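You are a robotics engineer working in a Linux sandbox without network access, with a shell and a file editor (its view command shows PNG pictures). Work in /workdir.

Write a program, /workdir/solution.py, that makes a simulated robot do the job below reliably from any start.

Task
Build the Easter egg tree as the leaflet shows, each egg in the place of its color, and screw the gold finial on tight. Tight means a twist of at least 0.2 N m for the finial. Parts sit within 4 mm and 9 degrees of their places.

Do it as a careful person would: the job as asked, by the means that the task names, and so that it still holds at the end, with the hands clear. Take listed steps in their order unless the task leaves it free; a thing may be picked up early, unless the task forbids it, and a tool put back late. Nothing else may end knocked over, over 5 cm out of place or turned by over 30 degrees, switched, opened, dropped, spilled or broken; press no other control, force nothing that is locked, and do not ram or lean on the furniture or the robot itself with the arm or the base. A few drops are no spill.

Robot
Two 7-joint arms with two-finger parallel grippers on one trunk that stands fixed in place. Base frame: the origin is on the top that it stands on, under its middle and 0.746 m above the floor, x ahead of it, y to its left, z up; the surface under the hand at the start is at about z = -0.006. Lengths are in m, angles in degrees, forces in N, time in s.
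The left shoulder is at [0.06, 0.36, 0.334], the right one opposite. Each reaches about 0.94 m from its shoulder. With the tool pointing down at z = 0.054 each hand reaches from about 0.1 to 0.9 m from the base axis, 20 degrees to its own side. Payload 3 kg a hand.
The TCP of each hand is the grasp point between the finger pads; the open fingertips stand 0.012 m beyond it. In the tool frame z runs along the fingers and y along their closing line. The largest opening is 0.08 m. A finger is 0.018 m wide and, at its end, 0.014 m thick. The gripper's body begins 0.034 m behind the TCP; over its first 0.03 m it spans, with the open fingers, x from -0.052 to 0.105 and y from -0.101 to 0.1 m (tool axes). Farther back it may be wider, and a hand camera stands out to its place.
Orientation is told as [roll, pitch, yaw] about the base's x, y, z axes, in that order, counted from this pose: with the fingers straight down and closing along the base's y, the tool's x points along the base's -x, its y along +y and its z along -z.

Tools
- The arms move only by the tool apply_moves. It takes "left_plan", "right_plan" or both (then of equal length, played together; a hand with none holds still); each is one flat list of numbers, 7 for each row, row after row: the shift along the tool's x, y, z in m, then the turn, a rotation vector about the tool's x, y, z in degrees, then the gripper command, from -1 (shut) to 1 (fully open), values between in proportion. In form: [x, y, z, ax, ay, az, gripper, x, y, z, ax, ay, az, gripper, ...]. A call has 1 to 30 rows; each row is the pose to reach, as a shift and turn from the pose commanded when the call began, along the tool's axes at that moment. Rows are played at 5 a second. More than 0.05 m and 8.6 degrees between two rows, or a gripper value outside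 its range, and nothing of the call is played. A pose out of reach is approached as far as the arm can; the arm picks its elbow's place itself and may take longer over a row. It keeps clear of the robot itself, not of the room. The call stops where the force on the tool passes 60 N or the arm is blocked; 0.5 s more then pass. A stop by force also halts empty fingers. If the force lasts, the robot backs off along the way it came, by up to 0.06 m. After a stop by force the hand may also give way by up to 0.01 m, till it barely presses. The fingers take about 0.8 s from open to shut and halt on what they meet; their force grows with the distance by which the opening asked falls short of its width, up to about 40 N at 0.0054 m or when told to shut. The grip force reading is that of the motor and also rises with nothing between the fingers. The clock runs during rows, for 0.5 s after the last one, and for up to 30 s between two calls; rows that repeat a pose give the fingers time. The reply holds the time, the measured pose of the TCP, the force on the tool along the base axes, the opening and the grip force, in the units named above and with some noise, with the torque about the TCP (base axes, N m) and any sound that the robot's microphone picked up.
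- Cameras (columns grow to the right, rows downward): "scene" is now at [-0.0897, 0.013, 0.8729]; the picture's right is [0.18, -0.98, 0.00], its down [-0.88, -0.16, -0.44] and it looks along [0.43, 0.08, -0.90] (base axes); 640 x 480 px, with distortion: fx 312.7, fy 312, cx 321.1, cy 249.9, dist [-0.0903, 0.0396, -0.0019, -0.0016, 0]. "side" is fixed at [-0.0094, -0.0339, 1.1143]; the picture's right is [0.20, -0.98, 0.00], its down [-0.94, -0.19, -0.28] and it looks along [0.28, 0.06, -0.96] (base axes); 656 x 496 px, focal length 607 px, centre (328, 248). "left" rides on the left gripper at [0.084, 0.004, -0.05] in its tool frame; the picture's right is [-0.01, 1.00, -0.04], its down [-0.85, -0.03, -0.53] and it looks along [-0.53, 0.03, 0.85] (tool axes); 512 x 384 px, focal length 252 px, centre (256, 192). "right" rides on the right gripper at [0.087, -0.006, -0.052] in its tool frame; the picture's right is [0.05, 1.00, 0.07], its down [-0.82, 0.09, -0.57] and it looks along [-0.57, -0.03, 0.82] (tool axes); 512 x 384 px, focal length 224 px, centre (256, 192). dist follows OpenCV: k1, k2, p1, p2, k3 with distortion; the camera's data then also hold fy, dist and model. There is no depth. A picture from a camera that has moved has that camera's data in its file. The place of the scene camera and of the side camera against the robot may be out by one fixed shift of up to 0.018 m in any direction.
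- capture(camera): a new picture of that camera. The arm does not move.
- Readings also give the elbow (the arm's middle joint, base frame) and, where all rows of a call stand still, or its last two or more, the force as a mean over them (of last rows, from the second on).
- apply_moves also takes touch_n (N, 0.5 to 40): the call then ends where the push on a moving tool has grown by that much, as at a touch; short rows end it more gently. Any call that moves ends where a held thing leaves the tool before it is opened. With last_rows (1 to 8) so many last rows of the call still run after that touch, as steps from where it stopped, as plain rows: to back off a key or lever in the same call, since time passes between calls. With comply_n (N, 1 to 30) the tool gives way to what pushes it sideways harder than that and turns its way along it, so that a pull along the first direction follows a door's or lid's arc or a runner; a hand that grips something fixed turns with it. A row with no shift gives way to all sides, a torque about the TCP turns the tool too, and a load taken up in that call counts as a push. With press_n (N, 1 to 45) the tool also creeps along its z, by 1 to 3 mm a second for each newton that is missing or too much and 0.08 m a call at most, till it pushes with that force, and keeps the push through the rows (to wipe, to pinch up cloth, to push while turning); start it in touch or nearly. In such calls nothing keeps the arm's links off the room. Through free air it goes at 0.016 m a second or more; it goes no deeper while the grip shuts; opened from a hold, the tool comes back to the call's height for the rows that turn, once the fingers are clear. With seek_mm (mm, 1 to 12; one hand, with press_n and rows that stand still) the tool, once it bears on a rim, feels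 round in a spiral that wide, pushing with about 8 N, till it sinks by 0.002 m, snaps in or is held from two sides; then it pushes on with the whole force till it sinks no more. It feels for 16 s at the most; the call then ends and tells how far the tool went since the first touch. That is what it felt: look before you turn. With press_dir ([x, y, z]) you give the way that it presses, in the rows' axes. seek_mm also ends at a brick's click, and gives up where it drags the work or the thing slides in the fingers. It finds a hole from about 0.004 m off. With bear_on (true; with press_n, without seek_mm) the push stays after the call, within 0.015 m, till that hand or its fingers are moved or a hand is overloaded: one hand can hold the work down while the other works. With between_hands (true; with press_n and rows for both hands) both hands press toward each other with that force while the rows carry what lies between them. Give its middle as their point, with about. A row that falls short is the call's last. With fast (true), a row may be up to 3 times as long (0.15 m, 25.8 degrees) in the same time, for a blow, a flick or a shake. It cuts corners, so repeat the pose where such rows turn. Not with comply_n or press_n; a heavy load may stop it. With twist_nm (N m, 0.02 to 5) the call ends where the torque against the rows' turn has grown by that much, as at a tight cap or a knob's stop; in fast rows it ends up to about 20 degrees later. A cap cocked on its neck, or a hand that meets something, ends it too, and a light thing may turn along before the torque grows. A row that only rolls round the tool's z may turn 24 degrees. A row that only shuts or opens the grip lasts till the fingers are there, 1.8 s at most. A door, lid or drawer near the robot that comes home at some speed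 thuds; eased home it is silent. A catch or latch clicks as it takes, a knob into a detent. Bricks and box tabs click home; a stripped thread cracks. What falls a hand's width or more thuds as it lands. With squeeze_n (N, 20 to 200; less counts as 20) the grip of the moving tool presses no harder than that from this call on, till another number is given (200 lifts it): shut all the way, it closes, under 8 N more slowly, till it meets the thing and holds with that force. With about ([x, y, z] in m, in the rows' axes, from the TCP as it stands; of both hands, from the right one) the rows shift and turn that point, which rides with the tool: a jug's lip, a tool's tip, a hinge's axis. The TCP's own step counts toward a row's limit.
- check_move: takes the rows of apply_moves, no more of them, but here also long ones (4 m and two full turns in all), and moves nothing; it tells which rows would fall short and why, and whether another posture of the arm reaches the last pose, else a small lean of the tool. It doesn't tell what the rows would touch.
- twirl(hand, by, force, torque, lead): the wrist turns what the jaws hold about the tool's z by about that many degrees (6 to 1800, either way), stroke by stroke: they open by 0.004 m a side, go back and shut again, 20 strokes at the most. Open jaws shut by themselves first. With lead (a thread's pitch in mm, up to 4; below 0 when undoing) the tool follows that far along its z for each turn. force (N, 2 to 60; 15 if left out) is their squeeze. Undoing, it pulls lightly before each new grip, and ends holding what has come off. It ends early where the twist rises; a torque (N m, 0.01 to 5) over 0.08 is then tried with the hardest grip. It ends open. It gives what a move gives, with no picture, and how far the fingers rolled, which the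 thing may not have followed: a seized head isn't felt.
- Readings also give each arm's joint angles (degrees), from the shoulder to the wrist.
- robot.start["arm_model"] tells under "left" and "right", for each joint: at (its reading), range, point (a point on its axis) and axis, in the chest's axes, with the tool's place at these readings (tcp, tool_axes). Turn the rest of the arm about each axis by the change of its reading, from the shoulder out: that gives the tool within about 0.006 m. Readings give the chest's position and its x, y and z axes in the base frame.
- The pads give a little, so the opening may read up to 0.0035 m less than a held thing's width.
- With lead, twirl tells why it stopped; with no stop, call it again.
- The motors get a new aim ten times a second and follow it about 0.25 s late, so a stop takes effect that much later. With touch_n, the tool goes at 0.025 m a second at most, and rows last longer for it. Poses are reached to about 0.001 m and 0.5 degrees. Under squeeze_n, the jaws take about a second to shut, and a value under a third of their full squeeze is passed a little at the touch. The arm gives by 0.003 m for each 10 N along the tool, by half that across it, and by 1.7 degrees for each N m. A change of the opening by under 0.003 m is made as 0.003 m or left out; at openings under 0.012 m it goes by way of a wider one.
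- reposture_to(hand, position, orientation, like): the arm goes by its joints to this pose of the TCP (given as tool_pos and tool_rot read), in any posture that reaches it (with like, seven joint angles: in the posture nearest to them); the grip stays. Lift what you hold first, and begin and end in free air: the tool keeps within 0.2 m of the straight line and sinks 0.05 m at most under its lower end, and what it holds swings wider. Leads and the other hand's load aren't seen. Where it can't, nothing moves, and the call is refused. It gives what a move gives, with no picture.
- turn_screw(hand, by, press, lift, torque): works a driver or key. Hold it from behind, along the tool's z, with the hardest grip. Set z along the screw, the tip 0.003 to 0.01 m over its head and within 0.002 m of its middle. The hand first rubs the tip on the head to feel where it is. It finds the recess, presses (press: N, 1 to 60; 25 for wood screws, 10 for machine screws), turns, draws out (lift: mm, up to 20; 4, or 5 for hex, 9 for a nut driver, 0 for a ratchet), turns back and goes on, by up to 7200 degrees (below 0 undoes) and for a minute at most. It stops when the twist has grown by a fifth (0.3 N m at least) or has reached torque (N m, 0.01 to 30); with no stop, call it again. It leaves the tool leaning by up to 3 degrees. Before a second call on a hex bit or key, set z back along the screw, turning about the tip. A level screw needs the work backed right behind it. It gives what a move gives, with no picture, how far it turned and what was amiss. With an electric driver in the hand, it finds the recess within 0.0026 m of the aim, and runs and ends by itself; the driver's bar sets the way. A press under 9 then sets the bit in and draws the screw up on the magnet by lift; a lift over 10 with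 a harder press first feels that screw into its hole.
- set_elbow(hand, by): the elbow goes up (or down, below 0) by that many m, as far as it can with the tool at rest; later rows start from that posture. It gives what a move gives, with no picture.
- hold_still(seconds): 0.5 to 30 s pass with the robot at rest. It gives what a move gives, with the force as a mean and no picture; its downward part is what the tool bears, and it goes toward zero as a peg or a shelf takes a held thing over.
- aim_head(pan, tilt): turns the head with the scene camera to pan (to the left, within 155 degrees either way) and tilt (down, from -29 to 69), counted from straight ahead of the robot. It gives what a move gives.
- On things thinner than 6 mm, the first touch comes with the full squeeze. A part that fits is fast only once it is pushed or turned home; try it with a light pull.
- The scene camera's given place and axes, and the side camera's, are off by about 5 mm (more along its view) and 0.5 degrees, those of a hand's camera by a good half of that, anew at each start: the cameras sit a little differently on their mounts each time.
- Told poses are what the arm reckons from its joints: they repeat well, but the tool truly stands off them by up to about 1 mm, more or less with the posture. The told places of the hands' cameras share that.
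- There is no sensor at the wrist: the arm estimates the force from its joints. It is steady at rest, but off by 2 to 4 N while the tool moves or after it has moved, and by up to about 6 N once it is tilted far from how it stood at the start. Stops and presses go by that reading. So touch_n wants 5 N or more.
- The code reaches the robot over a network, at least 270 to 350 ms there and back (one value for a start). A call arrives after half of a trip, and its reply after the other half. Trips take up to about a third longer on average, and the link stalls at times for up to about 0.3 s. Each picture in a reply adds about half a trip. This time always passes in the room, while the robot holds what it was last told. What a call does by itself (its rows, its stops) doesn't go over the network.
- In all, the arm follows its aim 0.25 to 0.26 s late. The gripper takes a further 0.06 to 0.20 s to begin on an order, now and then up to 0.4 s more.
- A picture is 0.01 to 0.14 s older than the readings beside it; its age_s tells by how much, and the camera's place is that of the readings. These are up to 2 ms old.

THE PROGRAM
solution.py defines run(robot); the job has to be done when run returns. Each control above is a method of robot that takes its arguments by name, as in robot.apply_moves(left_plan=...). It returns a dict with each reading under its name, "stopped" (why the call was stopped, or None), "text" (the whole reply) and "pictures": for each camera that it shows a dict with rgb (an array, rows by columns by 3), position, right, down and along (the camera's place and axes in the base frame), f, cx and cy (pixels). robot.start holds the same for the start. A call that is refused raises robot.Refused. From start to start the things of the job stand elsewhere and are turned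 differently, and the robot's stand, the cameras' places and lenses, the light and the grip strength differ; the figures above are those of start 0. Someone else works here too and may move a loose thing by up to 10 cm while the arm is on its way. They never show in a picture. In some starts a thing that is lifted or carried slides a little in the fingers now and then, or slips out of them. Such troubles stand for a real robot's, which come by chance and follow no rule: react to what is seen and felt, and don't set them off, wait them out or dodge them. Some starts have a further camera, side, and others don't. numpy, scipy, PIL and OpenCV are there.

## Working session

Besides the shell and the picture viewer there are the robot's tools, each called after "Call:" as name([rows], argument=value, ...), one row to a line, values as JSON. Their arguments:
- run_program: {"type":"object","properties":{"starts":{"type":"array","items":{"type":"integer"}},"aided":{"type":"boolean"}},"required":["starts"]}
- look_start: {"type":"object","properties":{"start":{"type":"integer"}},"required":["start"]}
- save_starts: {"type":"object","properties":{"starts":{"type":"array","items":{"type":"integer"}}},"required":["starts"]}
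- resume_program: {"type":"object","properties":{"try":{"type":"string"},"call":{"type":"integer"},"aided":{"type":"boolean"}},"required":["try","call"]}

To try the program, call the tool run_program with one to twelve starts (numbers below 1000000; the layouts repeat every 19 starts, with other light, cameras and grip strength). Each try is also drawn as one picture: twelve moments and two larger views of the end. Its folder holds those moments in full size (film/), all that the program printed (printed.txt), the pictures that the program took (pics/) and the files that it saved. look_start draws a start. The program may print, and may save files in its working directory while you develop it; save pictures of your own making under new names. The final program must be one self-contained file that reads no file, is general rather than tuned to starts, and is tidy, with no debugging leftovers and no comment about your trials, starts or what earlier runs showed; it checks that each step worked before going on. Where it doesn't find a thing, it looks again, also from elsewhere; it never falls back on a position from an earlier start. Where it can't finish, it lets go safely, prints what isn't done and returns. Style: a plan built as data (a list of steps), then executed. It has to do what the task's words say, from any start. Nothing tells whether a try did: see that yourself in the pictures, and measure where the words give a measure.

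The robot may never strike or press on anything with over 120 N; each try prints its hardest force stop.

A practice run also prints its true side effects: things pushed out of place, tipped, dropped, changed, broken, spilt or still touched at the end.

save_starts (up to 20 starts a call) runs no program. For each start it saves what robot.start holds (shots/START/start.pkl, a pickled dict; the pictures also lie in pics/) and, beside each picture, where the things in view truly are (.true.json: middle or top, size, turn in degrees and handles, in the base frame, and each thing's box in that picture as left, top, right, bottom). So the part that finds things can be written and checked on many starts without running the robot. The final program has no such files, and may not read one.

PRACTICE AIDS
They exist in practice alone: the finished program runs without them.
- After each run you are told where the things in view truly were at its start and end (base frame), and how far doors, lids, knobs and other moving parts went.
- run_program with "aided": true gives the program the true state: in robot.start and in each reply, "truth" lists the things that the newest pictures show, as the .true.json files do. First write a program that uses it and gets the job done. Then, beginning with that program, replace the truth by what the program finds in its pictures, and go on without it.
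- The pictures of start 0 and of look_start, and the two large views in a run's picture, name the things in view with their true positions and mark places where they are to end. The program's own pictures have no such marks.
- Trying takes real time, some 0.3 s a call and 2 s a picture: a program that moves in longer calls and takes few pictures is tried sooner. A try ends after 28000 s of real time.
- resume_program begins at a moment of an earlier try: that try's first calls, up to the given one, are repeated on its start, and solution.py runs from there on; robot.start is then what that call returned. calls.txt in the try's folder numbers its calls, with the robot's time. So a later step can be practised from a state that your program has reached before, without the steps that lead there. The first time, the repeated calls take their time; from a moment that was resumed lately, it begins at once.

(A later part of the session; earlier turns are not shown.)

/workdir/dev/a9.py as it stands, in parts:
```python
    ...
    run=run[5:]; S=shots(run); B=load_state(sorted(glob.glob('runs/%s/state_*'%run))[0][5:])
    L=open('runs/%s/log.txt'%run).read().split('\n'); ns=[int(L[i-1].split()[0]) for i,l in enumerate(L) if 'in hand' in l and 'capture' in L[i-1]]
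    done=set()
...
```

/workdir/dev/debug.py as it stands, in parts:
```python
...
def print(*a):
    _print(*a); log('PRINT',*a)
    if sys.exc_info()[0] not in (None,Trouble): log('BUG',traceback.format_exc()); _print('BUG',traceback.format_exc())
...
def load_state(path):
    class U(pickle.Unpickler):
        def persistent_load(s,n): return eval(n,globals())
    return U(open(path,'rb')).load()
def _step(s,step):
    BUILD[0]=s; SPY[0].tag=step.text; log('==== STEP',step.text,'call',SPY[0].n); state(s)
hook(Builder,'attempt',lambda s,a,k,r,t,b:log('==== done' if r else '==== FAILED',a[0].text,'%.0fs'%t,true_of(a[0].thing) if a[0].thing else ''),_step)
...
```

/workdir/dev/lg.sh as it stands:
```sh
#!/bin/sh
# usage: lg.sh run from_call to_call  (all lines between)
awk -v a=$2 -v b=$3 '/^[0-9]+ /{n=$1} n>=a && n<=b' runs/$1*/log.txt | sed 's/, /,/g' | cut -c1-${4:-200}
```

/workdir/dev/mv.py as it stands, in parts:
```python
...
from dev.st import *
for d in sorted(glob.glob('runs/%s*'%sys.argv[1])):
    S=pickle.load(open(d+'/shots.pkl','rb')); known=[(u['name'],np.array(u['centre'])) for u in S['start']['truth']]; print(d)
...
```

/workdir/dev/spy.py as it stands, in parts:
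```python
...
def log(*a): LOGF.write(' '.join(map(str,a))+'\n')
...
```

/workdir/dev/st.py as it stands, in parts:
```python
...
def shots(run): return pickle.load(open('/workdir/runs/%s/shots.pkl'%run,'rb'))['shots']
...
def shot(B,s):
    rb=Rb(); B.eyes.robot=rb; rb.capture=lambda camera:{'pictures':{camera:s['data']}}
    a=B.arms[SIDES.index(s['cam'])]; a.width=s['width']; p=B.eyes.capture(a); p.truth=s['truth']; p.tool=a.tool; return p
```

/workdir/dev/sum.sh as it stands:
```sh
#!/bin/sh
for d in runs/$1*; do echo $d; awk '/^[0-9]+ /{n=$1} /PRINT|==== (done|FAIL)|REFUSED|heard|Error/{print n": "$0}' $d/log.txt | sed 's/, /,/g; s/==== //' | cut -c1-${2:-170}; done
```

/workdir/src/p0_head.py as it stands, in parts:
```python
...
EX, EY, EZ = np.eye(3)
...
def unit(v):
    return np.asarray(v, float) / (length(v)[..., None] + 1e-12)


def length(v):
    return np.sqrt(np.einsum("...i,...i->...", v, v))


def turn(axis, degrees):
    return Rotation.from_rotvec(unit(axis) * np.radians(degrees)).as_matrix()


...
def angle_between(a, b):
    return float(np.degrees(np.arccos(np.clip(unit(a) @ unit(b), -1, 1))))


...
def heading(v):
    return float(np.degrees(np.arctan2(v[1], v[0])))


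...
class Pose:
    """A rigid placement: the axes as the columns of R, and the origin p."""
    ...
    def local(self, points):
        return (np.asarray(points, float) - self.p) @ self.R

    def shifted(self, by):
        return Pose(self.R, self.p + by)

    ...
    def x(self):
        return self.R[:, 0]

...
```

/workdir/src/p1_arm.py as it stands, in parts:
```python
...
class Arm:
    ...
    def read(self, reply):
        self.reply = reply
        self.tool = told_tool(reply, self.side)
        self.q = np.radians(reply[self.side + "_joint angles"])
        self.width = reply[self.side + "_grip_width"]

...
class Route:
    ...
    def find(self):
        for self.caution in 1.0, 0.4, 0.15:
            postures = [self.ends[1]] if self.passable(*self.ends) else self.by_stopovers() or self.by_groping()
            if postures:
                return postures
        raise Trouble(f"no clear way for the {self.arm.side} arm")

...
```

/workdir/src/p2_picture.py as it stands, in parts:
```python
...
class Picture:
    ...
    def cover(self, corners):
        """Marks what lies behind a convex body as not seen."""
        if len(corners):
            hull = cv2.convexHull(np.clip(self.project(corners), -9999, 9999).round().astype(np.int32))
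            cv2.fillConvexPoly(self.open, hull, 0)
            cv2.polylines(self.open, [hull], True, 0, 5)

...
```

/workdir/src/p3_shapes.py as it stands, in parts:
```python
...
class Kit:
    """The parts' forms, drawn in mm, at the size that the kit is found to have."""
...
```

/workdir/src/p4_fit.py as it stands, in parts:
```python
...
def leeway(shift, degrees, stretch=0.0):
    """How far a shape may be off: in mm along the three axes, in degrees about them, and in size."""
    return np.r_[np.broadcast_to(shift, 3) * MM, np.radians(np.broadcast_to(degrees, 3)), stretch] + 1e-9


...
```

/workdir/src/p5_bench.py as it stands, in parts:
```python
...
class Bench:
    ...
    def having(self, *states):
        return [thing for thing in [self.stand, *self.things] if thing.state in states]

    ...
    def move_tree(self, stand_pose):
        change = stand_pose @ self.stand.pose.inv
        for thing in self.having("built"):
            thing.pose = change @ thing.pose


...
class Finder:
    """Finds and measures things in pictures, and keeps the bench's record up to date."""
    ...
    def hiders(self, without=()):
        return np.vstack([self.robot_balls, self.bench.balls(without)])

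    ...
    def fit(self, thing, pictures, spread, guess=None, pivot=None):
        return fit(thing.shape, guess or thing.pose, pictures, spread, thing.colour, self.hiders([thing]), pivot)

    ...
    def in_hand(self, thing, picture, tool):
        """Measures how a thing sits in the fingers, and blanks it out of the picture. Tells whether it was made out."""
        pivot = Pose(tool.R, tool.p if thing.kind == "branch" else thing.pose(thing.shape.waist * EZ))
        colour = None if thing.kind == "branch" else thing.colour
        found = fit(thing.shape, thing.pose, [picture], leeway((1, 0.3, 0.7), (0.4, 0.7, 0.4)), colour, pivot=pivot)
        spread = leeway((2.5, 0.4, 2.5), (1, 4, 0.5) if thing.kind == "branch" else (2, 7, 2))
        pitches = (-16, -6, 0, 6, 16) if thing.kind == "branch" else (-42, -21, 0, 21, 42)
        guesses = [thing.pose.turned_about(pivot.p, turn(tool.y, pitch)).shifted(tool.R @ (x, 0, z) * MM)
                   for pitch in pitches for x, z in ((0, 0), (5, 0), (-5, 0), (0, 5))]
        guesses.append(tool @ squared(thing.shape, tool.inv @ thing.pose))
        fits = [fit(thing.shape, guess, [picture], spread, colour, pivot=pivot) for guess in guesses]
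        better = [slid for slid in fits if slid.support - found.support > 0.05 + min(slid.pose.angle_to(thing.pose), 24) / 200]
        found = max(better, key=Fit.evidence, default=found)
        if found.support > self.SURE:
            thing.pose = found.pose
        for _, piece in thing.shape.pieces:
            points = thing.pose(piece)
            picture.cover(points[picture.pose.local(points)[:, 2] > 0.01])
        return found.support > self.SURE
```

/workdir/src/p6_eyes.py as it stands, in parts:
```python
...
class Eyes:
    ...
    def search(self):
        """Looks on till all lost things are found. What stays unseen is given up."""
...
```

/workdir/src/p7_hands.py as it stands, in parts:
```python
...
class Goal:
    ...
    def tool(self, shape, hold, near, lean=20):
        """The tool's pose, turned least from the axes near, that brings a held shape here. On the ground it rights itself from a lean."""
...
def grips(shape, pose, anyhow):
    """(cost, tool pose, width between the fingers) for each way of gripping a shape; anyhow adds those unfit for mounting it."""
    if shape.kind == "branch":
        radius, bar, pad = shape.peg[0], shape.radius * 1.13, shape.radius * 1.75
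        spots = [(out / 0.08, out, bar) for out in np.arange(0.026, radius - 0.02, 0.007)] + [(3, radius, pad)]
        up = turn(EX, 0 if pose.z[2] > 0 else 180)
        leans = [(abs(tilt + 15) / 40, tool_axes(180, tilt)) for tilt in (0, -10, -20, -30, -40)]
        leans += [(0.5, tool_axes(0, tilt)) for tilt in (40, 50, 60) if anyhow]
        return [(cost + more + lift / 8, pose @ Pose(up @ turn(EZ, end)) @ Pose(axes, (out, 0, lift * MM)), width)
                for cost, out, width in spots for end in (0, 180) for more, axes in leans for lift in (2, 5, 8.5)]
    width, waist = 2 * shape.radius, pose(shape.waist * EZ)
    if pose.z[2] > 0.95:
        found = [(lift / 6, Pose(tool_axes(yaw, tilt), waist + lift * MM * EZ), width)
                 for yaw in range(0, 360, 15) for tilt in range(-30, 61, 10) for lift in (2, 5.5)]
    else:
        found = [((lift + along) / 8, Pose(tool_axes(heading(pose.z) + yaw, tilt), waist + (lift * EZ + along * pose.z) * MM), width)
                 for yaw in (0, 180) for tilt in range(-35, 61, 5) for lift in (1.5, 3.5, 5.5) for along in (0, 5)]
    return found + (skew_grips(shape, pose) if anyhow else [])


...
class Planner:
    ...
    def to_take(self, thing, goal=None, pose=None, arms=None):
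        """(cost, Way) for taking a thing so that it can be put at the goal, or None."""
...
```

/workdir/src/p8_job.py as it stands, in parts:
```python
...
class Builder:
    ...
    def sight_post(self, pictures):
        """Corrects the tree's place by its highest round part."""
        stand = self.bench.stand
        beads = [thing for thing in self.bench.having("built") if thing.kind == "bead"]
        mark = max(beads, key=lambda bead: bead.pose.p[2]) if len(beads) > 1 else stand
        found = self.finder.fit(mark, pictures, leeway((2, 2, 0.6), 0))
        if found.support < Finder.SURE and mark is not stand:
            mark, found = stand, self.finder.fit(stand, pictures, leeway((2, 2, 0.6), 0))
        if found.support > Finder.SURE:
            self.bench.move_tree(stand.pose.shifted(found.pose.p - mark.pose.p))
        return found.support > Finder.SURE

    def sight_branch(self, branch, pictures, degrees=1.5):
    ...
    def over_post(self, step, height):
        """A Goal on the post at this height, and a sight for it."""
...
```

```bash
cd /workdir && dev/lg.sh 037_start41 212 236 190; python -m dev.v 037_start41 52 54 59 61
```

```text
212 368.1 apply l [0.435,0.1225,0.1864] [0.2,-14.4,-96.7] F [0.6,-1.1,4.0] -0.2 w 0.0258  ['touch']
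213 369.5 apply l [0.4353,0.1228,0.186] [0.4,-14.5,-96.7] F [1.6,-2.7,3.5] -0.3 w 0.0258  ['touch']
214 371.9 apply l [0.4176,0.1369,0.2771] [0.2,-14.0,-96.7] F [0.9,2.7,1.3] -0.38 w 0.0258  
215 373.1 repos l [0.4577,0.1332,0.277] [0.2,-14.0,-96.7] F [-0.5,0.0,-0.1] -0.15 w 0.0258 [28,-13,-2,144,18,46,-82] 
216 capture left #59
    in hand True sup 0.50/0.82 d [-2.0,0.2,-7.3] [-0.1,-5.3,-0.1] ERR [-0.9,-1.4,-0.9] tilt 5/5 yaw 83.4/84.0 0.3s
217 375.0 apply l [0.4175,0.1374,0.2765] [0.3,-14.0,-96.7] F [0.4,2.0,1.1] -0.28 w 0.0258  
218 capture left #60
    in hand True sup 0.82/0.82 d [0.0,-0.1,0.0] [-0.0,-0.0,0.0] ERR [-0.5,-1.2,-0.5] tilt 5/5 yaw 83.3/84.0 0.3s
    fit bead sup 0.68 n 86 d [0.3,0.4,0.2] 0.0
219 376.9 repos l [0.4576,0.1285,0.2779] [-0.2,-8.8,-96.6] F [0.2,0.9,3.0] -0.07 w 0.0258 [26,-12,1,142,12,48,-76] 
220 capture left #61
    in hand True sup 0.79/0.79 d [0.1,0.1,-0.0] [-0.0,0.0,-0.1] ERR [-0.6,-0.3,-0.5] tilt 0/0 yaw 83.4/84.0 0.2s
221 378.9 apply l [0.417,0.1333,0.2775] [0.0,-8.9,-96.6] F [0.4,1.7,1.6] -0.08 w 0.0258  
222 capture left #62
    in hand True sup 0.80/0.80 d [-0.0,0.0,0.0] [-0.0,0.0,-0.0] ERR [-0.6,-0.5,0.0] tilt 0/0 yaw 83.5/84.0 0.3s
    fit bead sup 0.69 n 85 d [-0.2,0.2,0.2] 0.0
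  seat [434.6,123.5,140.8] goal [425.6,48.9,132.7]
223 381.4 apply l [0.4361,0.1235,0.2287] [0.0,-8.9,-96.6] F [0.8,1.0,3.5] -0.11 w 0.0258  
224 382.6 apply l [0.4362,0.1235,0.2284] [0.0,-8.9,-96.5] F [0.5,1.0,3.7] -0.1 w 0.0258  
225 386.5 apply l [0.4362,0.123,0.1625] [0.2,-9.1,-96.7] F [-0.9,-2.0,1.2] -0.27 w 0.0258  ['touch']
226 388.3 apply l [0.4354,0.1241,0.1391] [0.1,-8.7,-96.6] F [-0.9,1.6,2.4] -0.06 w 0.0258  
227 389.5 apply l [0.4354,0.1241,0.1391] [0.1,-8.6,-96.7] F [-0.9,1.6,2.4] -0.05 w 0.0419  
228 391.2 apply l [0.4361,0.1332,0.1991] [0.1,-8.7,-96.6] F [0.4,1.7,1.3] -0.26 w 0.0419  
229 capture left #63
  sits short branch False
230 393.1 repos l [0.4271,0.117,0.3001] [0.0,-18.3,-96.5] F [-0.5,0.3,-0.9] -0.22 w 0.0419 [31,-19,-3,147,22,48,-82] 
231 capture left #64
232 396.1 repos l [0.3753,0.0941,0.3008] [-0.2,-18.2,-46.5] F [-0.5,2.2,2.2] -0.39 w 0.0419 [36,-30,4,159,8,33,-13] 
233 capture left #65
234 399.7 repos l [0.3615,0.0273,0.3004] [-0.1,-18.4,13.5] F [-0.6,2.4,1.4] -0.23 w 0.0419 [40,-18,12,146,-18,46,77] 
235 capture left #66
    fit stand sup 0.72 n 509 d [0.3,-2.2,-0.3] 0.0
    fit stand sup 0.33 n 510 d [-6.0,1.7,-0.2] 0.0
    fit stand sup 0.31 n 627 d [2.5,-3.6,-0.1] 0.0
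    fit stand sup 0.31 n 573 d [3.8,3.9,-0.2] 0.0
    fit stand sup 0.34 n 488 d [-1.6,7.2,-0.0] 0.0
    fit longest branch sup 0.85 n 456 d [-0.2,-0.3,0.2] 7.9
    fit longest branch sup 0.85 n 456 d [-0.2,-0.3,0.2] 0.1
    fit longest branch sup 0.85 n 456 d [-0.2,-0.3,0.2] 8.1
    fit longest branch sup 0.85 n 456 d [-0.2,-0.3,0.2] 0.1
    fit long branch sup 0.67 n 491 d [-0.2,0.2,-0.2] 10.2
    fit short branch sup 0.17 n 466 d [-0.3,0.7,-0.7] 0.4
  sits short branch False
PRINT To thread on the short branch: the short branch is not seen in its place.
  sits short branch None
236 403.8 repos l [0.3953,0.0732,0.296] [-0.1,-6.0,-41.3] F [-0.8,-0.1,0.9] -0.36 w 0.0419 [38,-19,2,146,2,47,-2] 
```

View /tmp/a.png

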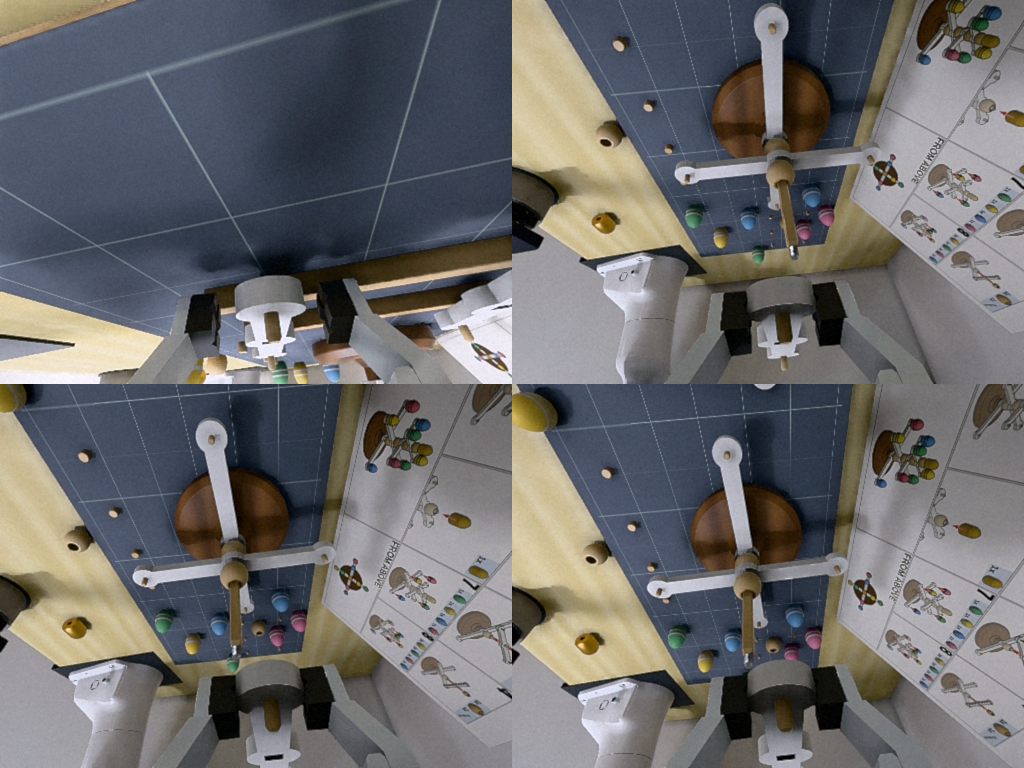

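```bash
cd /workdir && cat > dev/b1.py <<'E'
"""alignment of branch mounts"""
from dev.st import *
import re
for run in sorted(sum([glob.glob('runs/%s*'%k) for k in sys.argv[1:]],[])):
    run=run[5:]; S=shots(run); L=open('runs/%s/log.txt'%run).read().split('==== STEP')
    out=[]
    for blk in L:
        if not blk.startswith(' thread on'): continue
        i=blk.find('  seat'); pre=blk[:i]
        if 'ghost' in pre: out.append('   (aside)   '); continue
        m=re.findall(r'in hand.*ERR (\[.*?\])',pre); k=int(re.findall(r'capture \w+ #(\d+)',pre)[-1])
        seat,goal=map(lambda s:np.array(eval(s)),re.match(r'  seat (\[.*?\]) goal (\[.*?\])',blk[i:]).groups())
        T=[u for u in S[k]['truth'] if length(np.array(u['centre'][:2])*1000-goal[:2])<5 and u['centre'][2]<goal[2]/1000]
        lever=seat[:2]-goal[:2]; tilt=re.findall(r"'tilt (-?\d+)",pre)[-1]
        if T and m:
            e=goal[:2]-np.mean([u['centre'][:2] for u in T],0)*1000-eval(m[-1])[:2]; u=unit(lever); s='%4.1f %4.1f'%(e@u,e@[-u[1],u[0]])
        else: s='    ?    '
        out.append('%s o%2.0f l%2.0f t%3s n%d'%(s,length(lever),seat[2]-goal[2],tilt,blk.count('  seat')))
    print(run[2:3],run[9:].ljust(2),' | '.join(out))
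E
python -m dev.b1 035 036 037
```

```text
5 19     ?     o82 l 2 t-10 n1 |  0.3 -0.3 o61 l 2 t-20 n1 |  1.4  0.8 o55 l 9 t-20 n1 |  1.0  0.0 o26 l 2 t-20 n1
5 4      ?     o90 l 2 t-10 n1 | -0.2  0.5 o82 l 2 t-10 n1 |  1.6  0.8 o54 l 9 t-20 n1 |  0.5 -0.3 o26 l 3 t-30 n1
5 5      ?     o82 l 2 t-10 n1 | -0.2 -0.2 o62 l 2 t-20 n1 |  2.4 -0.6 o71 l 4 t -0 n1 |  0.4 -0.0 o26 l 8 t-30 n1
5 6      ?     o95 l 2 t-10 n1 |  0.1  0.8 o62 l 2 t-20 n1 |  0.7  0.6 o72 l 2 t-10 n1 |  0.5  0.2 o26 l 1 t-20 n1
5 7      ?     o82 l 4 t-10 n1 | -0.7 -0.6 o75 l 2 t-10 n1 | -0.2 -0.2 o40 l 9 t-25 n1 |  0.8  0.3 o27 l 4 t-30 n1
5 8      ?     o82 l 2 t-10 n1 | -0.1  0.3 o75 l 9 t-10 n1 |  0.5  0.8 o74 l 2 t-10 n1 |  2.0 -0.1 o26 l 2 t-20 n1
6 20     ?     o82 l 1 t-10 n1 | -0.7  0.3 o75 l 1 t-10 n1 |  0.9  0.5 o47 l 9 t-20 n1 |  1.1  0.3 o26 l 2 t-20 n1
6 21     ?     o75 l 2 t-10 n1 | -1.1  0.4 o76 l10 t-10 n1 |  1.1 -0.7 o33 l 9 t-30 n1 |  1.1 -0.2 o34 l 2 t-20 n1
6 22     ?     o82 l 2 t-10 n1 | -0.6 -0.1 o62 l 3 t-20 n1 |  1.6  0.2 o76 l 9 t-20 n1 |  1.6 -0.5 o27 l 2 t-20 n1
6 23     ?     o90 l 1 t-10 n1 | -1.1  0.2 o82 l 2 t-10 n1 |  1.5  0.4 o54 l 8 t-20 n1 |  3.9  0.3 o32 l-1 t-30 n2
6 24     ?     o83 l 2 t-10 n1 | -1.1  0.1 o61 l 2 t-20 n1 |  2.7  0.7 o71 l 2 t -0 n1 | -0.1 -0.1 o26 l 9 t-30 n1
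6 25     ?     o75 l 2 t-10 n1 | -1.6 -0.4 o61 l 2 t-20 n1 |  1.7 -1.1 o49 l10 t-20 n1 |  1.4  0.1 o26 l 2 t-20 n1
6 26     ?     o96 l 2 t-10 n1 | -1.1  0.4 o76 l 3 t-10 n1 |  1.2  0.7 o40 l 9 t-25 n1 |  1.5  0.4 o27 l 8 t-20 n1
7 23     ?     o89 l 1 t-10 n1 | -0.3  0.1 o81 l 2 t-10 n1 |  0.1  0.4 o54 l 7 t-20 n1 |  1.1  1.0 o28 l 2 t-30 n1
7 38     ?     o82 l 2 t-10 n1 | -0.1 -0.1 o60 l 1 t-20 n1 |  1.1  0.3 o54 l 9 t-20 n1 |  1.4 -0.2 o25 l 2 t-20 n1
7 39     ?     o82 l 2 t-10 n1 | -1.1  0.5 o75 l 2 t-10 n1 |  0.6 -0.8 o46 l 9 t-30 n1 |  0.7  0.5 o26 l 3 t-20 n1
7 40     ?     o83 l 1 t-10 n1 | -0.6  0.2 o75 l 9 t-10 n1 |  1.0  0.1 o73 l 3 t-10 n1 |  1.3  0.0 o33 l 2 t-20 n1
7 41     ?     o82 l 2 t-10 n1 | -1.2 -0.3 o76 l 3 t-10 n1 |  2.0  0.3 o76 l 9 t-20 n3
7 42     ?     o90 l 3 t-10 n1 | -0.3 -1.2 o83 l 2 t-10 n1 |  1.1 -0.0 o55 l 9 t-20 n1 | -0.1  0.7 o27 l 2 t-30 n1
```

```bash
cd /workdir && cat > dev/b2.py <<'E'
"""which mark gives the post's place best"""
from dev.st import *
import re,copy
res={}
for run in sorted(sum([glob.glob('runs/%s*'%k) for k in sys.argv[1:]],[])):
    run=run[5:]; S=shots(run); L=open('runs/%s/log.txt'%run).read().split('==== STEP')
    for blk in L:
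        if not blk.startswith(' thread on'): continue
        i=blk.find('  seat'); pre=blk[:i]
        if 'ghost' in pre or i<0: continue
        name,call=re.match(r' thread on the (.*) call (\d+)',blk).groups()
        B=load_state('%s/state_%s.pkl'%(run,call)); bench=B.bench; stand=bench.stand
        ks=[int(k) for k in re.findall(r'capture \w+ #(\d+)',pre)[-2:]]
        after=int(re.findall(r'capture \w+ #(\d+)',blk)[-1])
        T=[u for k in ks+[after] for u in S[k]['truth'] if length(np.array(u['centre'][:2])-stand.pose.p[:2])<0.005 and u['centre'][2]<0.19]
        if not T: continue
        true=np.mean([u['centre'][:2] for u in T],0); t=[t for t in bench.things if t.name==name][0]; pics=[]
        m=re.findall(r'in hand.*ERR (\[.*?\])',pre)
        if len(m)<2: continue
        for k,e in zip(ks,m[-2:]):
            p=shot(B,S[k]); u=[u for u in p.truth if u['name']==name][0]
            t.pose=Pose(turn(EZ,heading(p.tool.y)+90),np.array(u['centre'])-EZ*(t.shape.top-t.shape.foot)/2); t.state='held'
            for _,piece in t.shape.pieces:
                pts=t.pose(piece); p.cover(pts[p.pose.local(pts)[:,2]>0.01])
            pics.append(p)
        u=unit((pics[0].pose.p+pics[1].pose.p)[:2]/2-true); A=np.array([u,[-u[1],u[0]]])*1000
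        o={'prior':A@(stand.pose.p[:2]-true),'hand':A@eval(m[-1])[:2]/1000}
        f=B.finder.fit(stand,pics,leeway((2,2,0.6),0)); o['stand']=A@(f.pose.p[:2]-true)
        post=copy.copy(stand.shape); post.pieces=[x for x in post.pieces if x[0]>=2]
        f=fit(post,stand.pose,pics,leeway((2,2,0.6),0),None,B.finder.hiders([stand])); o['post']=A@(f.pose.p[:2]-true); o['post sup n']=np.array([f.support,f.count])
        f=fit(post,stand.pose,pics,leeway((2,2,3),0),None,B.finder.hiders([stand])); o['postz']=A@(f.pose.p[:2]-true); o['postz dz']=np.array([(f.pose.p-stand.pose.p)[2]*1000,0])
        beads=[x for x in bench.having('built') if x.kind=='bead']
        if beads:
            b=max(beads,key=lambda b:b.pose.p[2]); f=B.finder.fit(b,pics,leeway((2,2,0.6),0)); o['bead']=A@((f.pose.p-b.pose.p+stand.pose.p)[:2]-true)
            b=max([x for x in bench.having('built') if x.kind=='branch'],key=lambda b:b.pose.p[2]); f=B.finder.fit(b,pics,leeway((2,2,0.6),(0.3,0.3,2))); o['branch']=A@(f.pose.p[:2]-true)
        for k,v in o.items(): res.setdefault((name,k),[]).append(v)
        for k in ('prior','stand','post','postz','bead','branch'):
            if k in o: res.setdefault((name,k+'-hand'),[]).append(o[k]-o['hand'])
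for k,v in res.items(): v=np.array(v); print(k,len(v),'mean',v.mean(0).round(2),'sd',v.std(0).round(2),'max',np.abs(v).max(0).round(1))
E
python -m dev.b2 035 036 037
```

```text
('longest branch', 'prior') 19 mean [ 0.36 -0.09] sd [0.62 0.58] max [1.3 1.5]
('longest branch', 'hand') 19 mean [-0.49  0.22] sd [0.62 0.4 ] max [1.5 1.3]
('longest branch', 'stand') 19 mean [-0.37  0.27] sd [0.48 0.43] max [1.4 1.2]
('longest branch', 'post') 19 mean [0.18 0.28] sd [0.57 0.42] max [1.3 1.2]
('longest branch', 'post sup n') 19 mean [ 0.71 72.  ] sd [ 0.1  24.32] max [  0.8 122. ]
('longest branch', 'postz') 19 mean [-0.21  0.31] sd [0.66 0.43] max [1.6 1.3]
('longest branch', 'postz dz') 19 mean [-0.74  0.  ] sd [0.87 0.  ] max [2. 0.]
('longest branch', 'prior-hand') 19 mean [ 0.85 -0.31] sd [0.71 0.72] max [1.9 2. ]
('longest branch', 'stand-hand') 19 mean [0.11 0.05] sd [0.49 0.42] max [1.  0.8]
('longest branch', 'post-hand') 19 mean [0.67 0.06] sd [0.66 0.45] max [1.5 0.8]
('longest branch', 'postz-hand') 19 mean [0.28 0.09] sd [0.51 0.43] max [1.4 0.8]
('long branch', 'prior') 19 mean [-0.17  0.19] sd [0.56 0.49] max [1.3 1.4]
('long branch', 'hand') 19 mean [-0.6   0.05] sd [0.57 0.43] max [2.  0.8]
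('long branch', 'stand') 19 mean [-1.11  0.03] sd [0.45 0.36] max [2.  0.8]
('long branch', 'post') 19 mean [-0.22  0.05] sd [0.72 0.38] max [1.9 0.9]
('long branch', 'post sup n') 19 mean [  0.76 111.  ] sd [ 0.07 30.11] max [  0.9 171. ]
('long branch', 'postz') 19 mean [-0.22  0.05] sd [0.71 0.38] max [1.9 0.9]
('long branch', 'postz dz') 19 mean [-0.09  0.  ] sd [0.22 0.  ] max [0.6 0. ]
('long branch', 'bead') 19 mean [ 0.27 -0.04] sd [0.53 0.56] max [1.2 1.2]
('long branch', 'branch') 19 mean [-0.62 -0.05] sd [0.72 0.53] max [1.8 1.2]
('long branch', 'prior-hand') 19 mean [0.43 0.14] sd [0.71 0.58] max [2.1 1.1]
('long branch', 'stand-hand') 19 mean [-0.51 -0.03] sd [0.42 0.45] max [1.4 1.3]
('long branch', 'post-hand') 19 mean [ 0.39 -0.  ] sd [0.68 0.43] max [1.7 1.2]
('long branch', 'postz-hand') 19 mean [ 0.38 -0.  ] sd [0.66 0.43] max [1.7 1.2]
('long branch', 'bead-hand') 19 mean [ 0.87 -0.09] sd [0.6  0.55] max [1.9 1. ]
('long branch', 'branch-hand') 19 mean [-0.02 -0.1 ] sd [0.55 0.67] max [1.1 1.8]
('short branch', 'prior') 19 mean [0.   0.04] sd [0.48 0.55] max [0.8 1.5]
('short branch', 'hand') 19 mean [-0.97  0.24] sd [0.57 0.46] max [1.7 1.3]
('short branch', 'stand') 19 mean [-0.73  0.25] sd [0.54 0.52] max [1.8 1.3]
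('short branch', 'post') 19 mean [0.24 0.18] sd [0.64 0.44] max [1.4 1. ]
('short branch', 'post sup n') 19 mean [  0.71 142.11] sd [ 0.07 22.74] max [  0.8 185. ]
('short branch', 'postz') 19 mean [0.29 0.18] sd [0.9  0.45] max [2.  1.1]
('short branch', 'postz dz') 19 mean [0.05 0.  ] sd [0.59 0.  ] max [1. 0.]
('short branch', 'bead') 19 mean [0.07 0.37] sd [0.51 0.66] max [1.2 1.5]
('short branch', 'branch') 19 mean [-0.36  0.28] sd [0.49 0.68] max [1.5 1.9]
('short branch', 'prior-hand') 19 mean [ 0.97 -0.2 ] sd [0.77 0.67] max [2.3 1.3]
('short branch', 'stand-hand') 19 mean [0.23 0.01] sd [0.59 0.48] max [1.1 1. ]
('short branch', 'post-hand') 19 mean [ 1.21 -0.06] sd [0.68 0.46] max [2.4 0.8]
('short branch', 'postz-hand') 19 mean [ 1.26 -0.06] sd [0.87 0.46] max [3.  0.8]
('short branch', 'bead-hand') 19 mean [1.04 0.13] sd [0.59 0.58] max [2.2 1.4]
('short branch', 'branch-hand') 19 mean [0.6  0.04] sd [0.48 0.57] max [1.4 1.2]
('shortest branch', 'prior') 18 mean [0.33 0.1 ] sd [0.6  0.58] max [2.1 1.2]
('shortest branch', 'hand') 18 mean [-1.07  0.02] sd [0.96 0.55] max [4.4 1.4]
('shortest branch', 'stand') 18 mean [-0.43  0.13] sd [0.66 0.56] max [1.5 1. ]
('shortest branch', 'post') 18 mean [-0.04  0.12] sd [0.57 0.54] max [1.1 1. ]
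('shortest branch', 'post sup n') 18 mean [  0.72 114.17] sd [0.06 7.68] max [  0.8 131. ]
('shortest branch', 'postz') 18 mean [-0.04  0.13] sd [0.66 0.54] max [1.3 1. ]
('shortest branch', 'postz dz') 18 mean [0.03 0.  ] sd [0.56 0.  ] max [1.7 0. ]
('shortest branch', 'bead') 18 mean [-0.04  0.15] sd [0.68 0.51] max [1.3 1.2]
('shortest branch', 'branch') 18 mean [-0.81  0.03] sd [0.57 0.64] max [2.1 1.6]
('shortest branch', 'prior-hand') 18 mean [1.4  0.08] sd [1.09 0.7 ] max [4.2 1.8]
('shortest branch', 'stand-hand') 18 mean [0.64 0.11] sd [0.98 0.39] max [3.5 0.8]
('shortest branch', 'post-hand') 18 mean [1.03 0.1 ] sd [0.97 0.37] max [4.2 0.8]
('shortest branch', 'postz-hand') 18 mean [1.03 0.11] sd [1.01 0.38] max [4.2 0.8]
('shortest branch', 'bead-hand') 18 mean [1.04 0.13] sd [0.89 0.34] max [3.9 0.9]
('shortest branch', 'branch-hand') 18 mean [0.27 0.01] sd [0.79 0.4 ] max [2.7 0.7]
```

```bash
cd /workdir && cat > dev/b3.py <<'E'
"""in-hand error before and after the in-hand fits"""
from dev.st import *
import re
res={}
for run in sorted(sum([glob.glob('runs/%s*'%k) for k in sys.argv[1:]],[])):
    run=run[5:]; S=shots(run); L=open('runs/%s/log.txt'%run).read().split('==== STEP'); B=load_state(sorted(glob.glob('runs/%s/state_*'%run))[0][5:])
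    for blk in L[2:]:
        m=list(re.finditer(r'  seat \[.*?\] goal (\[.*?\])',blk)); m=[x for x in m if eval(x[1])[2]>40]
        if not m or 'finial' in blk[:30]: continue
        pre=blk[:m[0].start()]; name=blk[15:22] if blk.startswith(' thread on') else blk[1:8]
        H=re.findall(r'#(\d+)\n +in hand.* d (\[.*?\]) \[.*ERR (\[.*?\])',pre)[-2:]
        if len(H)<2: continue
        p=shot(B,S[int(H[0][0])]); u=unit(-p.tool.x*(1,1,0)*-1); A=np.array([u,np.cross(EZ,u),EZ])
        e1,e2=(np.array(eval(h[2])) for h in H); e0=e1-p.tool.R@eval(H[0][1])
        if length(e0-e2)>3.5: continue
        res.setdefault(name,[]).append(np.r_[A@e0,A@e1,A@e2])
for k,v in res.items(): v=np.array(v); print(k,len(v),'\n  mean',v.mean(0).round(2),'\n  sd  ',v.std(0).round(2))
E
python -m dev.b3 035 036 037
```

```text
longest 19 
  mean [-0.39  0.16 -0.28 -0.54  0.21 -0.04 -0.49  0.22 -0.2 ] 
  sd   [0.82 0.56 0.66 0.7  0.48 0.59 0.62 0.4  0.49]
thread  73 
  mean [ 0.66  0.04  0.08 -0.17  0.08 -0.24 -0.4   0.07 -0.36] 
  sd   [0.8  0.42 0.82 0.69 0.41 0.66 0.73 0.43 0.66]
long br 18 
  mean [-0.59  0.11  0.11 -0.69  0.08  0.06 -0.61  0.07 -0.05] 
  sd   [0.6  0.46 0.51 0.52 0.34 0.44 0.59 0.44 0.51]
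short b 19 
  mean [-0.46  0.07 -0.09 -0.83  0.16 -0.07 -0.97  0.25 -0.07] 
  sd   [0.67 0.49 0.68 0.57 0.48 0.58 0.57 0.45 0.64]
shortes 18 
  mean [-0.46 -0.01  0.08 -0.81 -0.1   0.17 -1.07  0.02  0.29] 
  sd   [1.22 0.52 1.1  1.07 0.61 1.08 0.96 0.56 1.12]
set the 143 
  mean [0.52 0.04 0.96 0.43 0.04 1.04 0.48 0.05 1.08] 
  sd   [0.84 0.41 0.72 0.78 0.43 0.61 0.77 0.49 0.6 ]
```

```bash
cd /workdir && n=$(grep "STEP set the blue egg on the short " runs/037_start23/log.txt | awk '{print $NF}'); dev/lg.sh 037_start23 $n $((n+80)) 150 | grep -v "repos\|to_take.*None\|ghost" | grep -v "^[0-9]* [0-9.]* apply.*[0-9]  $" | head -70
```

```text
566 capture right #111
    fit pink egg sup 0.86 n 89 d [0.6,-0.2,1.1] 1.9
  sits pink egg True
==== done set the pink egg on the short branch 46s ERR [-0.4,-0.0,-0.1] tilt 0/0
==== STEP set the blue egg on the short branch call 566
  to_take blue egg  (5.19,'right',[599.8,-124.9,11.2],'tilt 40') 0.2s
  to_take blue egg  (5.19,'right',[599.8,-124.9,11.2],'tilt 40') 0.2s
  to_take blue egg  (6.77,'right',[599.8,-124.9,11.2],'tilt 30') 0.4s
570 capture right #112
    fit yellow egg sup 0.89 n 140 d [1.4,0.5,0.9] 0.3
    fit blue egg sup 0.86 n 124 d [-0.1,0.3,-0.4] 0.9
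573 capture right #113
    fit blue egg sup 0.59 n 171 d [-0.4,-0.1,0.6] 0.3
584 capture right #114
    in hand True sup 0.70/0.72 d [0.6,-0.6,0.8] [-0.4,-0.6,0.5] ERR [0.7,-0.8,0.3] tilt 100/100 0.2s
  seat [310.9,-86.5,19.8] goal [318.0,-85.4,18.2]
588 1102.7 apply r [0.3115,-0.0869,0.0197] [-0.8,30.5,163.0] F [-0.3,-0.9,1.3] 0.13 w 0.0419  ['touch']
589 1104.1 apply r [0.3114,-0.087,0.0199] [-1.3,30.3,163.2] F [-1.7,1.2,1.6] 0.06 w 0.0419  ['touch']
592 capture right #115
  to_take blue egg  (4.01,'left',[317.7,-86.1,20.0],'tilt -30') 3.3s
604 capture left #116
    fit green egg sup 0.74 n 131 d [-0.3,0.0,1.0] 0.4
    fit blue egg sup 0.72 n 105 d [-1.8,-1.2,0.6] 0.1
607 capture left #117
    fit yellow egg sup 0.86 n 104 d [0.7,0.5,0.4] 0.4
    fit blue egg sup 0.70 n 99 d [0.7,0.9,-0.8] 0.5
623 capture left #118
    in hand True sup 0.65/0.73 d [-0.0,-0.1,0.3] [-0.0,0.1,-0.0] ERR [-0.5,0.3,0.2] tilt 0/1 0.2s
625 capture left #119
    in hand True sup 0.65/0.76 d [-1.4,0.2,2.0] [-0.5,5.1,0.0] ERR [-0.1,-0.0,-1.9] tilt 5/1 0.2s
    fit short branch sup 0.64 n 203 d [-0.3,-0.4,-1.2] 0.1
627 capture left #120
    in hand True sup 0.71/0.72 d [-0.0,0.0,0.0] [-0.0,0.1,-0.0] ERR [-0.5,0.2,-1.5] tilt 0/5 0.2s
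629 capture left #121
    in hand True sup 0.75/0.77 d [-0.1,-0.0,0.0] [-0.0,0.1,-0.0] ERR [-0.5,-0.6,-2.1] tilt 0/5 0.2s
    fit short branch sup 0.67 n 220 d [0.3,0.1,-0.2] 0.1
  seat [398.3,172.4,152.1] goal [397.2,170.6,148.6]
633 1175.8 apply l [0.3987,0.1732,0.1611] [-0.8,63.6,59.4] F [-3.4,-1.6,2.5] 0.07 w 0.0298  ['touch']
634 1177.2 apply l [0.3987,0.1732,0.1611] [-0.7,63.6,59.4] F [-3.8,-0.8,2.9] 0.08 w 0.0298  ['touch']
637 capture left #122
    in hand True sup 0.71/0.72 d [0.1,0.0,-0.0] [-0.0,0.1,-0.0] ERR [-0.7,-0.2,-2.0] tilt 0/5 0.2s
639 capture left #123
    in hand True sup 0.72/0.76 d [-0.1,-0.0,0.0] [-0.0,0.1,-0.0] ERR [-0.4,-0.6,-1.6] tilt 0/5 0.2s
    fit short branch sup 0.66 n 219 d [-0.3,0.1,0.4] 0.1
  seat [398.1,172.5,152.5] goal [397.0,170.7,148.9]
643 1189.3 apply l [0.3983,0.1732,0.161] [-0.7,64.2,59.9] F [-2.5,-0.4,1.1] 0.14 w 0.0298  ['touch']
644 1190.6 apply l [0.3985,0.1729,0.161] [-0.7,64.3,59.9] F [-2.1,-1.2,2.7] -0.04 w 0.0298  ['touch']
```

```bash
cd /workdir && n=$(dev/sum.sh 037_start42 | grep "did not close" | cut -d: -f1); dev/lg.sh 037_start42 $((n-8)) $((n+1)) 170;  n=$(dev/sum.sh 037_start23 | grep "does not go" | cut -d: -f1); dev/lg.sh 037_start23 $n $((n+60)) 150 | grep -v "repos\|to_take.*None\|ghost" | grep -v "^[0-9]* [0-9.]* apply.*[0-9]  $" | head -24; python -m dev.v 037_start23 117 118 119 121
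```

```text
572 1015.3 repos r [0.6074,-0.1646,0.0664] [-0.4,40.1,-71.8] F [1.5,-0.9,0.1] 0.09 w 0.0449 [8,35,3,112,50,52,43] 
573 capture right #113
    fit yellow egg sup 0.86 n 121 d [0.4,2.6,2.5] 0.0
    fit blue egg sup 0.78 n 119 d [-1.0,2.5,0.4] 0.4
574 1019.1 apply r [0.5958,-0.1287,0.0253] [-0.2,40.1,-71.8] F [0.3,-0.8,0.7] 0.18 w 0.0449  
575 1020.5 apply r [0.5959,-0.1287,0.011] [-0.2,40.1,-71.8] F [0.4,-1.3,0.3] 0.18 w 0.0449  
576 capture right #114
    fit yellow egg sup 0.78 n 121 d [-0.6,3.1,1.3] 0.3
    fit blue egg sup 0.80 n 150 d [-0.0,0.1,1.4] 0.2
577 1022.1 apply r [0.5954,-0.1281,0.0123] [0.4,40.0,-71.9] F [0.6,-1.3,0.3] 0.07 w 0.0449  
578 1023.2 apply r [0.5959,-0.1284,0.0124] [-0.2,40.1,-72.3] F [0.0,-1.6,0.1] 0.03 w 0.0449  
579 1025.1 apply r [0.5962,-0.1287,0.0122] [-0.2,40.1,-72.3] F [0.0,-1.7,0.1] 0.01 w 0.03  
580 1026.3 apply r [0.5964,-0.1286,0.0123] [-0.2,40.1,-72.3] F [1.4,-1.7,0.4] 0.05 w 0.0469  
PRINT To set the blue egg on the short branch: the fingers did not close on the blue egg.
581 1028.2 apply r [0.6068,-0.1625,0.0678] [-0.2,40.0,-71.8] F [0.6,-1.1,-0.3] 0.03 w 0.0469  
PRINT To set the blue egg on the short branch: the blue egg does not go down to its place.
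696 capture left #134
    in hand True sup 0.56/0.59 d [2.4,0.0,-0.6] [0.0,-0.2,-0.0] ERR [-0.3,-0.4,-2.2] tilt 8/14 0.1s
  seat [317.9,-87.8,20.4] goal [318.0,-85.4,17.7]
703 capture left #135
  to_take blue egg  (1.4,'left',[317.9,-90.8,21.6],'tilt 30') 1.3s
707 capture left #136
    fit green egg sup 0.80 n 112 d [-1.5,1.3,1.1] 0.2
    fit blue egg sup 0.64 n 63 d [-0.6,1.2,0.3] 0.0
710 capture left #137
    fit green egg sup 0.76 n 136 d [-1.2,1.1,0.1] 0.6
    fit blue egg sup 0.67 n 133 d [0.3,0.1,-0.2] 0.0
721 capture left #138
    in hand True sup 0.73/0.74 d [-0.2,-0.1,-0.1] [-0.1,-0.5,-0.0] ERR [-0.0,0.1,0.7] tilt 1/1 0.2s
723 capture left #139
    in hand True sup 0.75/0.75 d [-0.1,0.0,0.0] [0.0,-0.3,0.0] ERR [-0.4,-0.1,1.4] tilt 1/0 0.2s
    fit short branch sup 0.72 n 249 d [0.2,0.5,0.6] 0.2
  seat [397.6,171.7,152.4] goal [397.3,171.0,149.6]
727 1316.3 apply l [0.3977,0.1713,0.1532] [-0.1,30.6,59.8] F [-2.3,-1.1,3.1] 0.2 w 0.0298  ['touch']
728 1317.9 apply l [0.3978,0.1714,0.1532] [0.0,30.6,59.8] F [-2.2,-0.8,2.9] 0.2 w 0.0298  ['touch']
731 capture left #140
    fit blue egg sup 0.71 n 64 d [0.6,-0.5,0.7] 0.3
  sits blue egg True
==== done set the blue egg on the short branch 345s ERR [-0.7,1.0,-0.2] tilt 0/0
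```

View /tmp/a.png

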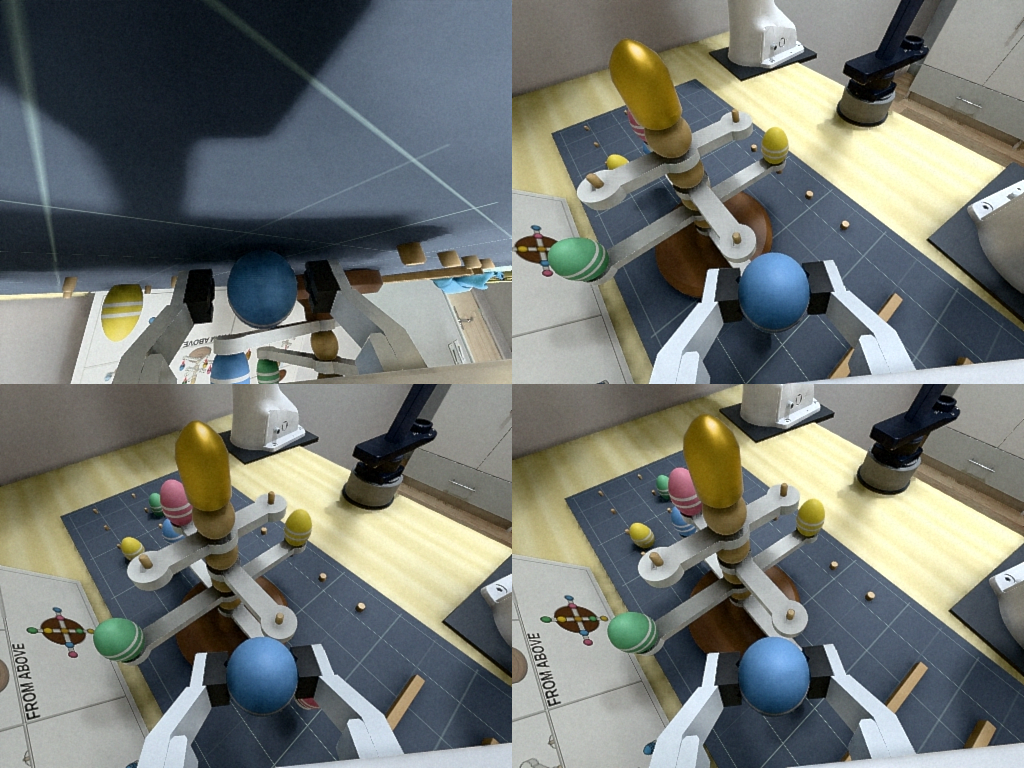

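```bash
cd /workdir && python - <<'E'
from dev.ed import sub
sub('''        spread = leeway((2.5, 0.4, 2.5), (1, 4, 0.5) if thing.kind == "branch" else (2, 7, 2))
        pitches = (-16, -6, 0, 6, 16) if thing.kind == "branch" else (-42, -21, 0, 21, 42)
''','''        degrees, pitches = (2, 7, 2), (-42, -21, 0, 21, 42)
        if thing.kind == "branch":
            degrees, pitches = (1, 4, 0.5), (-26, -16, -6, 0, 6, 16)
        elif thing.kind != "bead" and angle_between(thing.pose.z, picture.pose.p - pivot.p) < 25:
            degrees, pitches = 0.5, (0,)  # seen from its tip, it shows nothing of how it is turned
''')
sub('''        fits = [fit(thing.shape, guess, [picture], spread, colour, pivot=pivot) for guess in guesses]
''','''        fits = [fit(thing.shape, guess, [picture], leeway((2.5, 0.4, 2.5), degrees), colour, pivot=pivot) for guess in guesses]
''')
sub('''        """Corrects the tree's place by its highest round part."""
        stand = self.bench.stand
        beads = [thing for thing in self.bench.having("built") if thing.kind == "bead"]
        mark = max(beads, key=lambda bead: bead.pose.p[2]) if len(beads) > 1 else stand
        found = self.finder.fit(mark, pictures, leeway((2, 2, 0.6), 0))
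        if found.support < Finder.SURE and mark is not stand:
            mark, found = stand, self.finder.fit(stand, pictures, leeway((2, 2, 0.6), 0))
        if found.support > Finder.SURE:
            self.bench.move_tree(stand.pose.shifted(found.pose.p - mark.pose.p))
        return found.support > Finder.SURE
''','''        """Corrects the tree's place by the stand, or by the top bead once the post is hidden."""
        stand = self.bench.stand
        beads = sorted((thing for thing in self.bench.having("built") if thing.kind == "bead"), key=lambda bead: -bead.pose.p[2])
        for mark in [beads[0], stand] if len(beads) == len(Kit.PEG_RADII) else [stand, *beads]:
            found = self.finder.fit(mark, pictures, leeway((2, 2, 0.6), 0))
            if found.support > Finder.SURE:
                return self.bench.move_tree(stand.pose.shifted(found.pose.p - mark.pose.p))
        print("The post is hard to make out.")
''')
sub("+ [(3, radius, pad)]","+ [(3 if anyhow else 9, radius, pad)]")
E
cat > dev/b4.py <<'E'
from dev.st import *
import re
for run in ['035_start5','035_start6','035_start8','036_start22','036_start24','037_start40','037_start41']:
    call=re.search(r'STEP thread on the short branch call (\d+)',open('runs/%s/log.txt'%run).read())[1]
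    B=load_state('%s/state_%s.pkl'%(run,call)); step=[s for s in B.plan if not s.done][0]; t=step.parts[0]
    goal,_=B.over_post(step,step.seat.p[2]); r=B.planner.to_take(t,goal); g=r[1].path[-1]
    print(run,'%.1f'%r[0],r[1].arm.side,(t.pose.local(g.p)*1000).round(),'tilt %.0f'%np.degrees(np.arcsin(g.x[2])),(B.bench.mat.local(t.pose.p)/B.bench.kit.mm).round(),B.bench.kit.scale)
E
python -m dev.b4
```

```text
The post is hard to make out.
035_start5 5.4 right [33.  0.  8.] tilt -30 [-52. 257.  17.] 0.9285969881055779
The post is hard to make out.
035_start6 5.7 right [47. -0.  8.] tilt -20 [-76. 254.  17.] 0.93545470280204
The post is hard to make out.
035_start8 5.9 left [-47.   0.   9.] tilt -30 [-78. 244.  18.] 0.9583404258474024
The post is hard to make out.
036_start22 11.5 left [-75.   0.   9.] tilt -20 [-61. 237.  17.] 0.9843047002249873
The post is hard to make out.
036_start24 5.1 right [33. -0.  8.] tilt -30 [-52. 257.  17.] 0.928867411853128
The post is hard to make out.
037_start40 6.2 right [40.  0.  8.] tilt -30 [-60. 255.  18.] 0.943594556605276
The post is hard to make out.
037_start41 11.5 left [75. -0.  8.] tilt -20 [-61. 237.  17.] 0.9832978415468124
```

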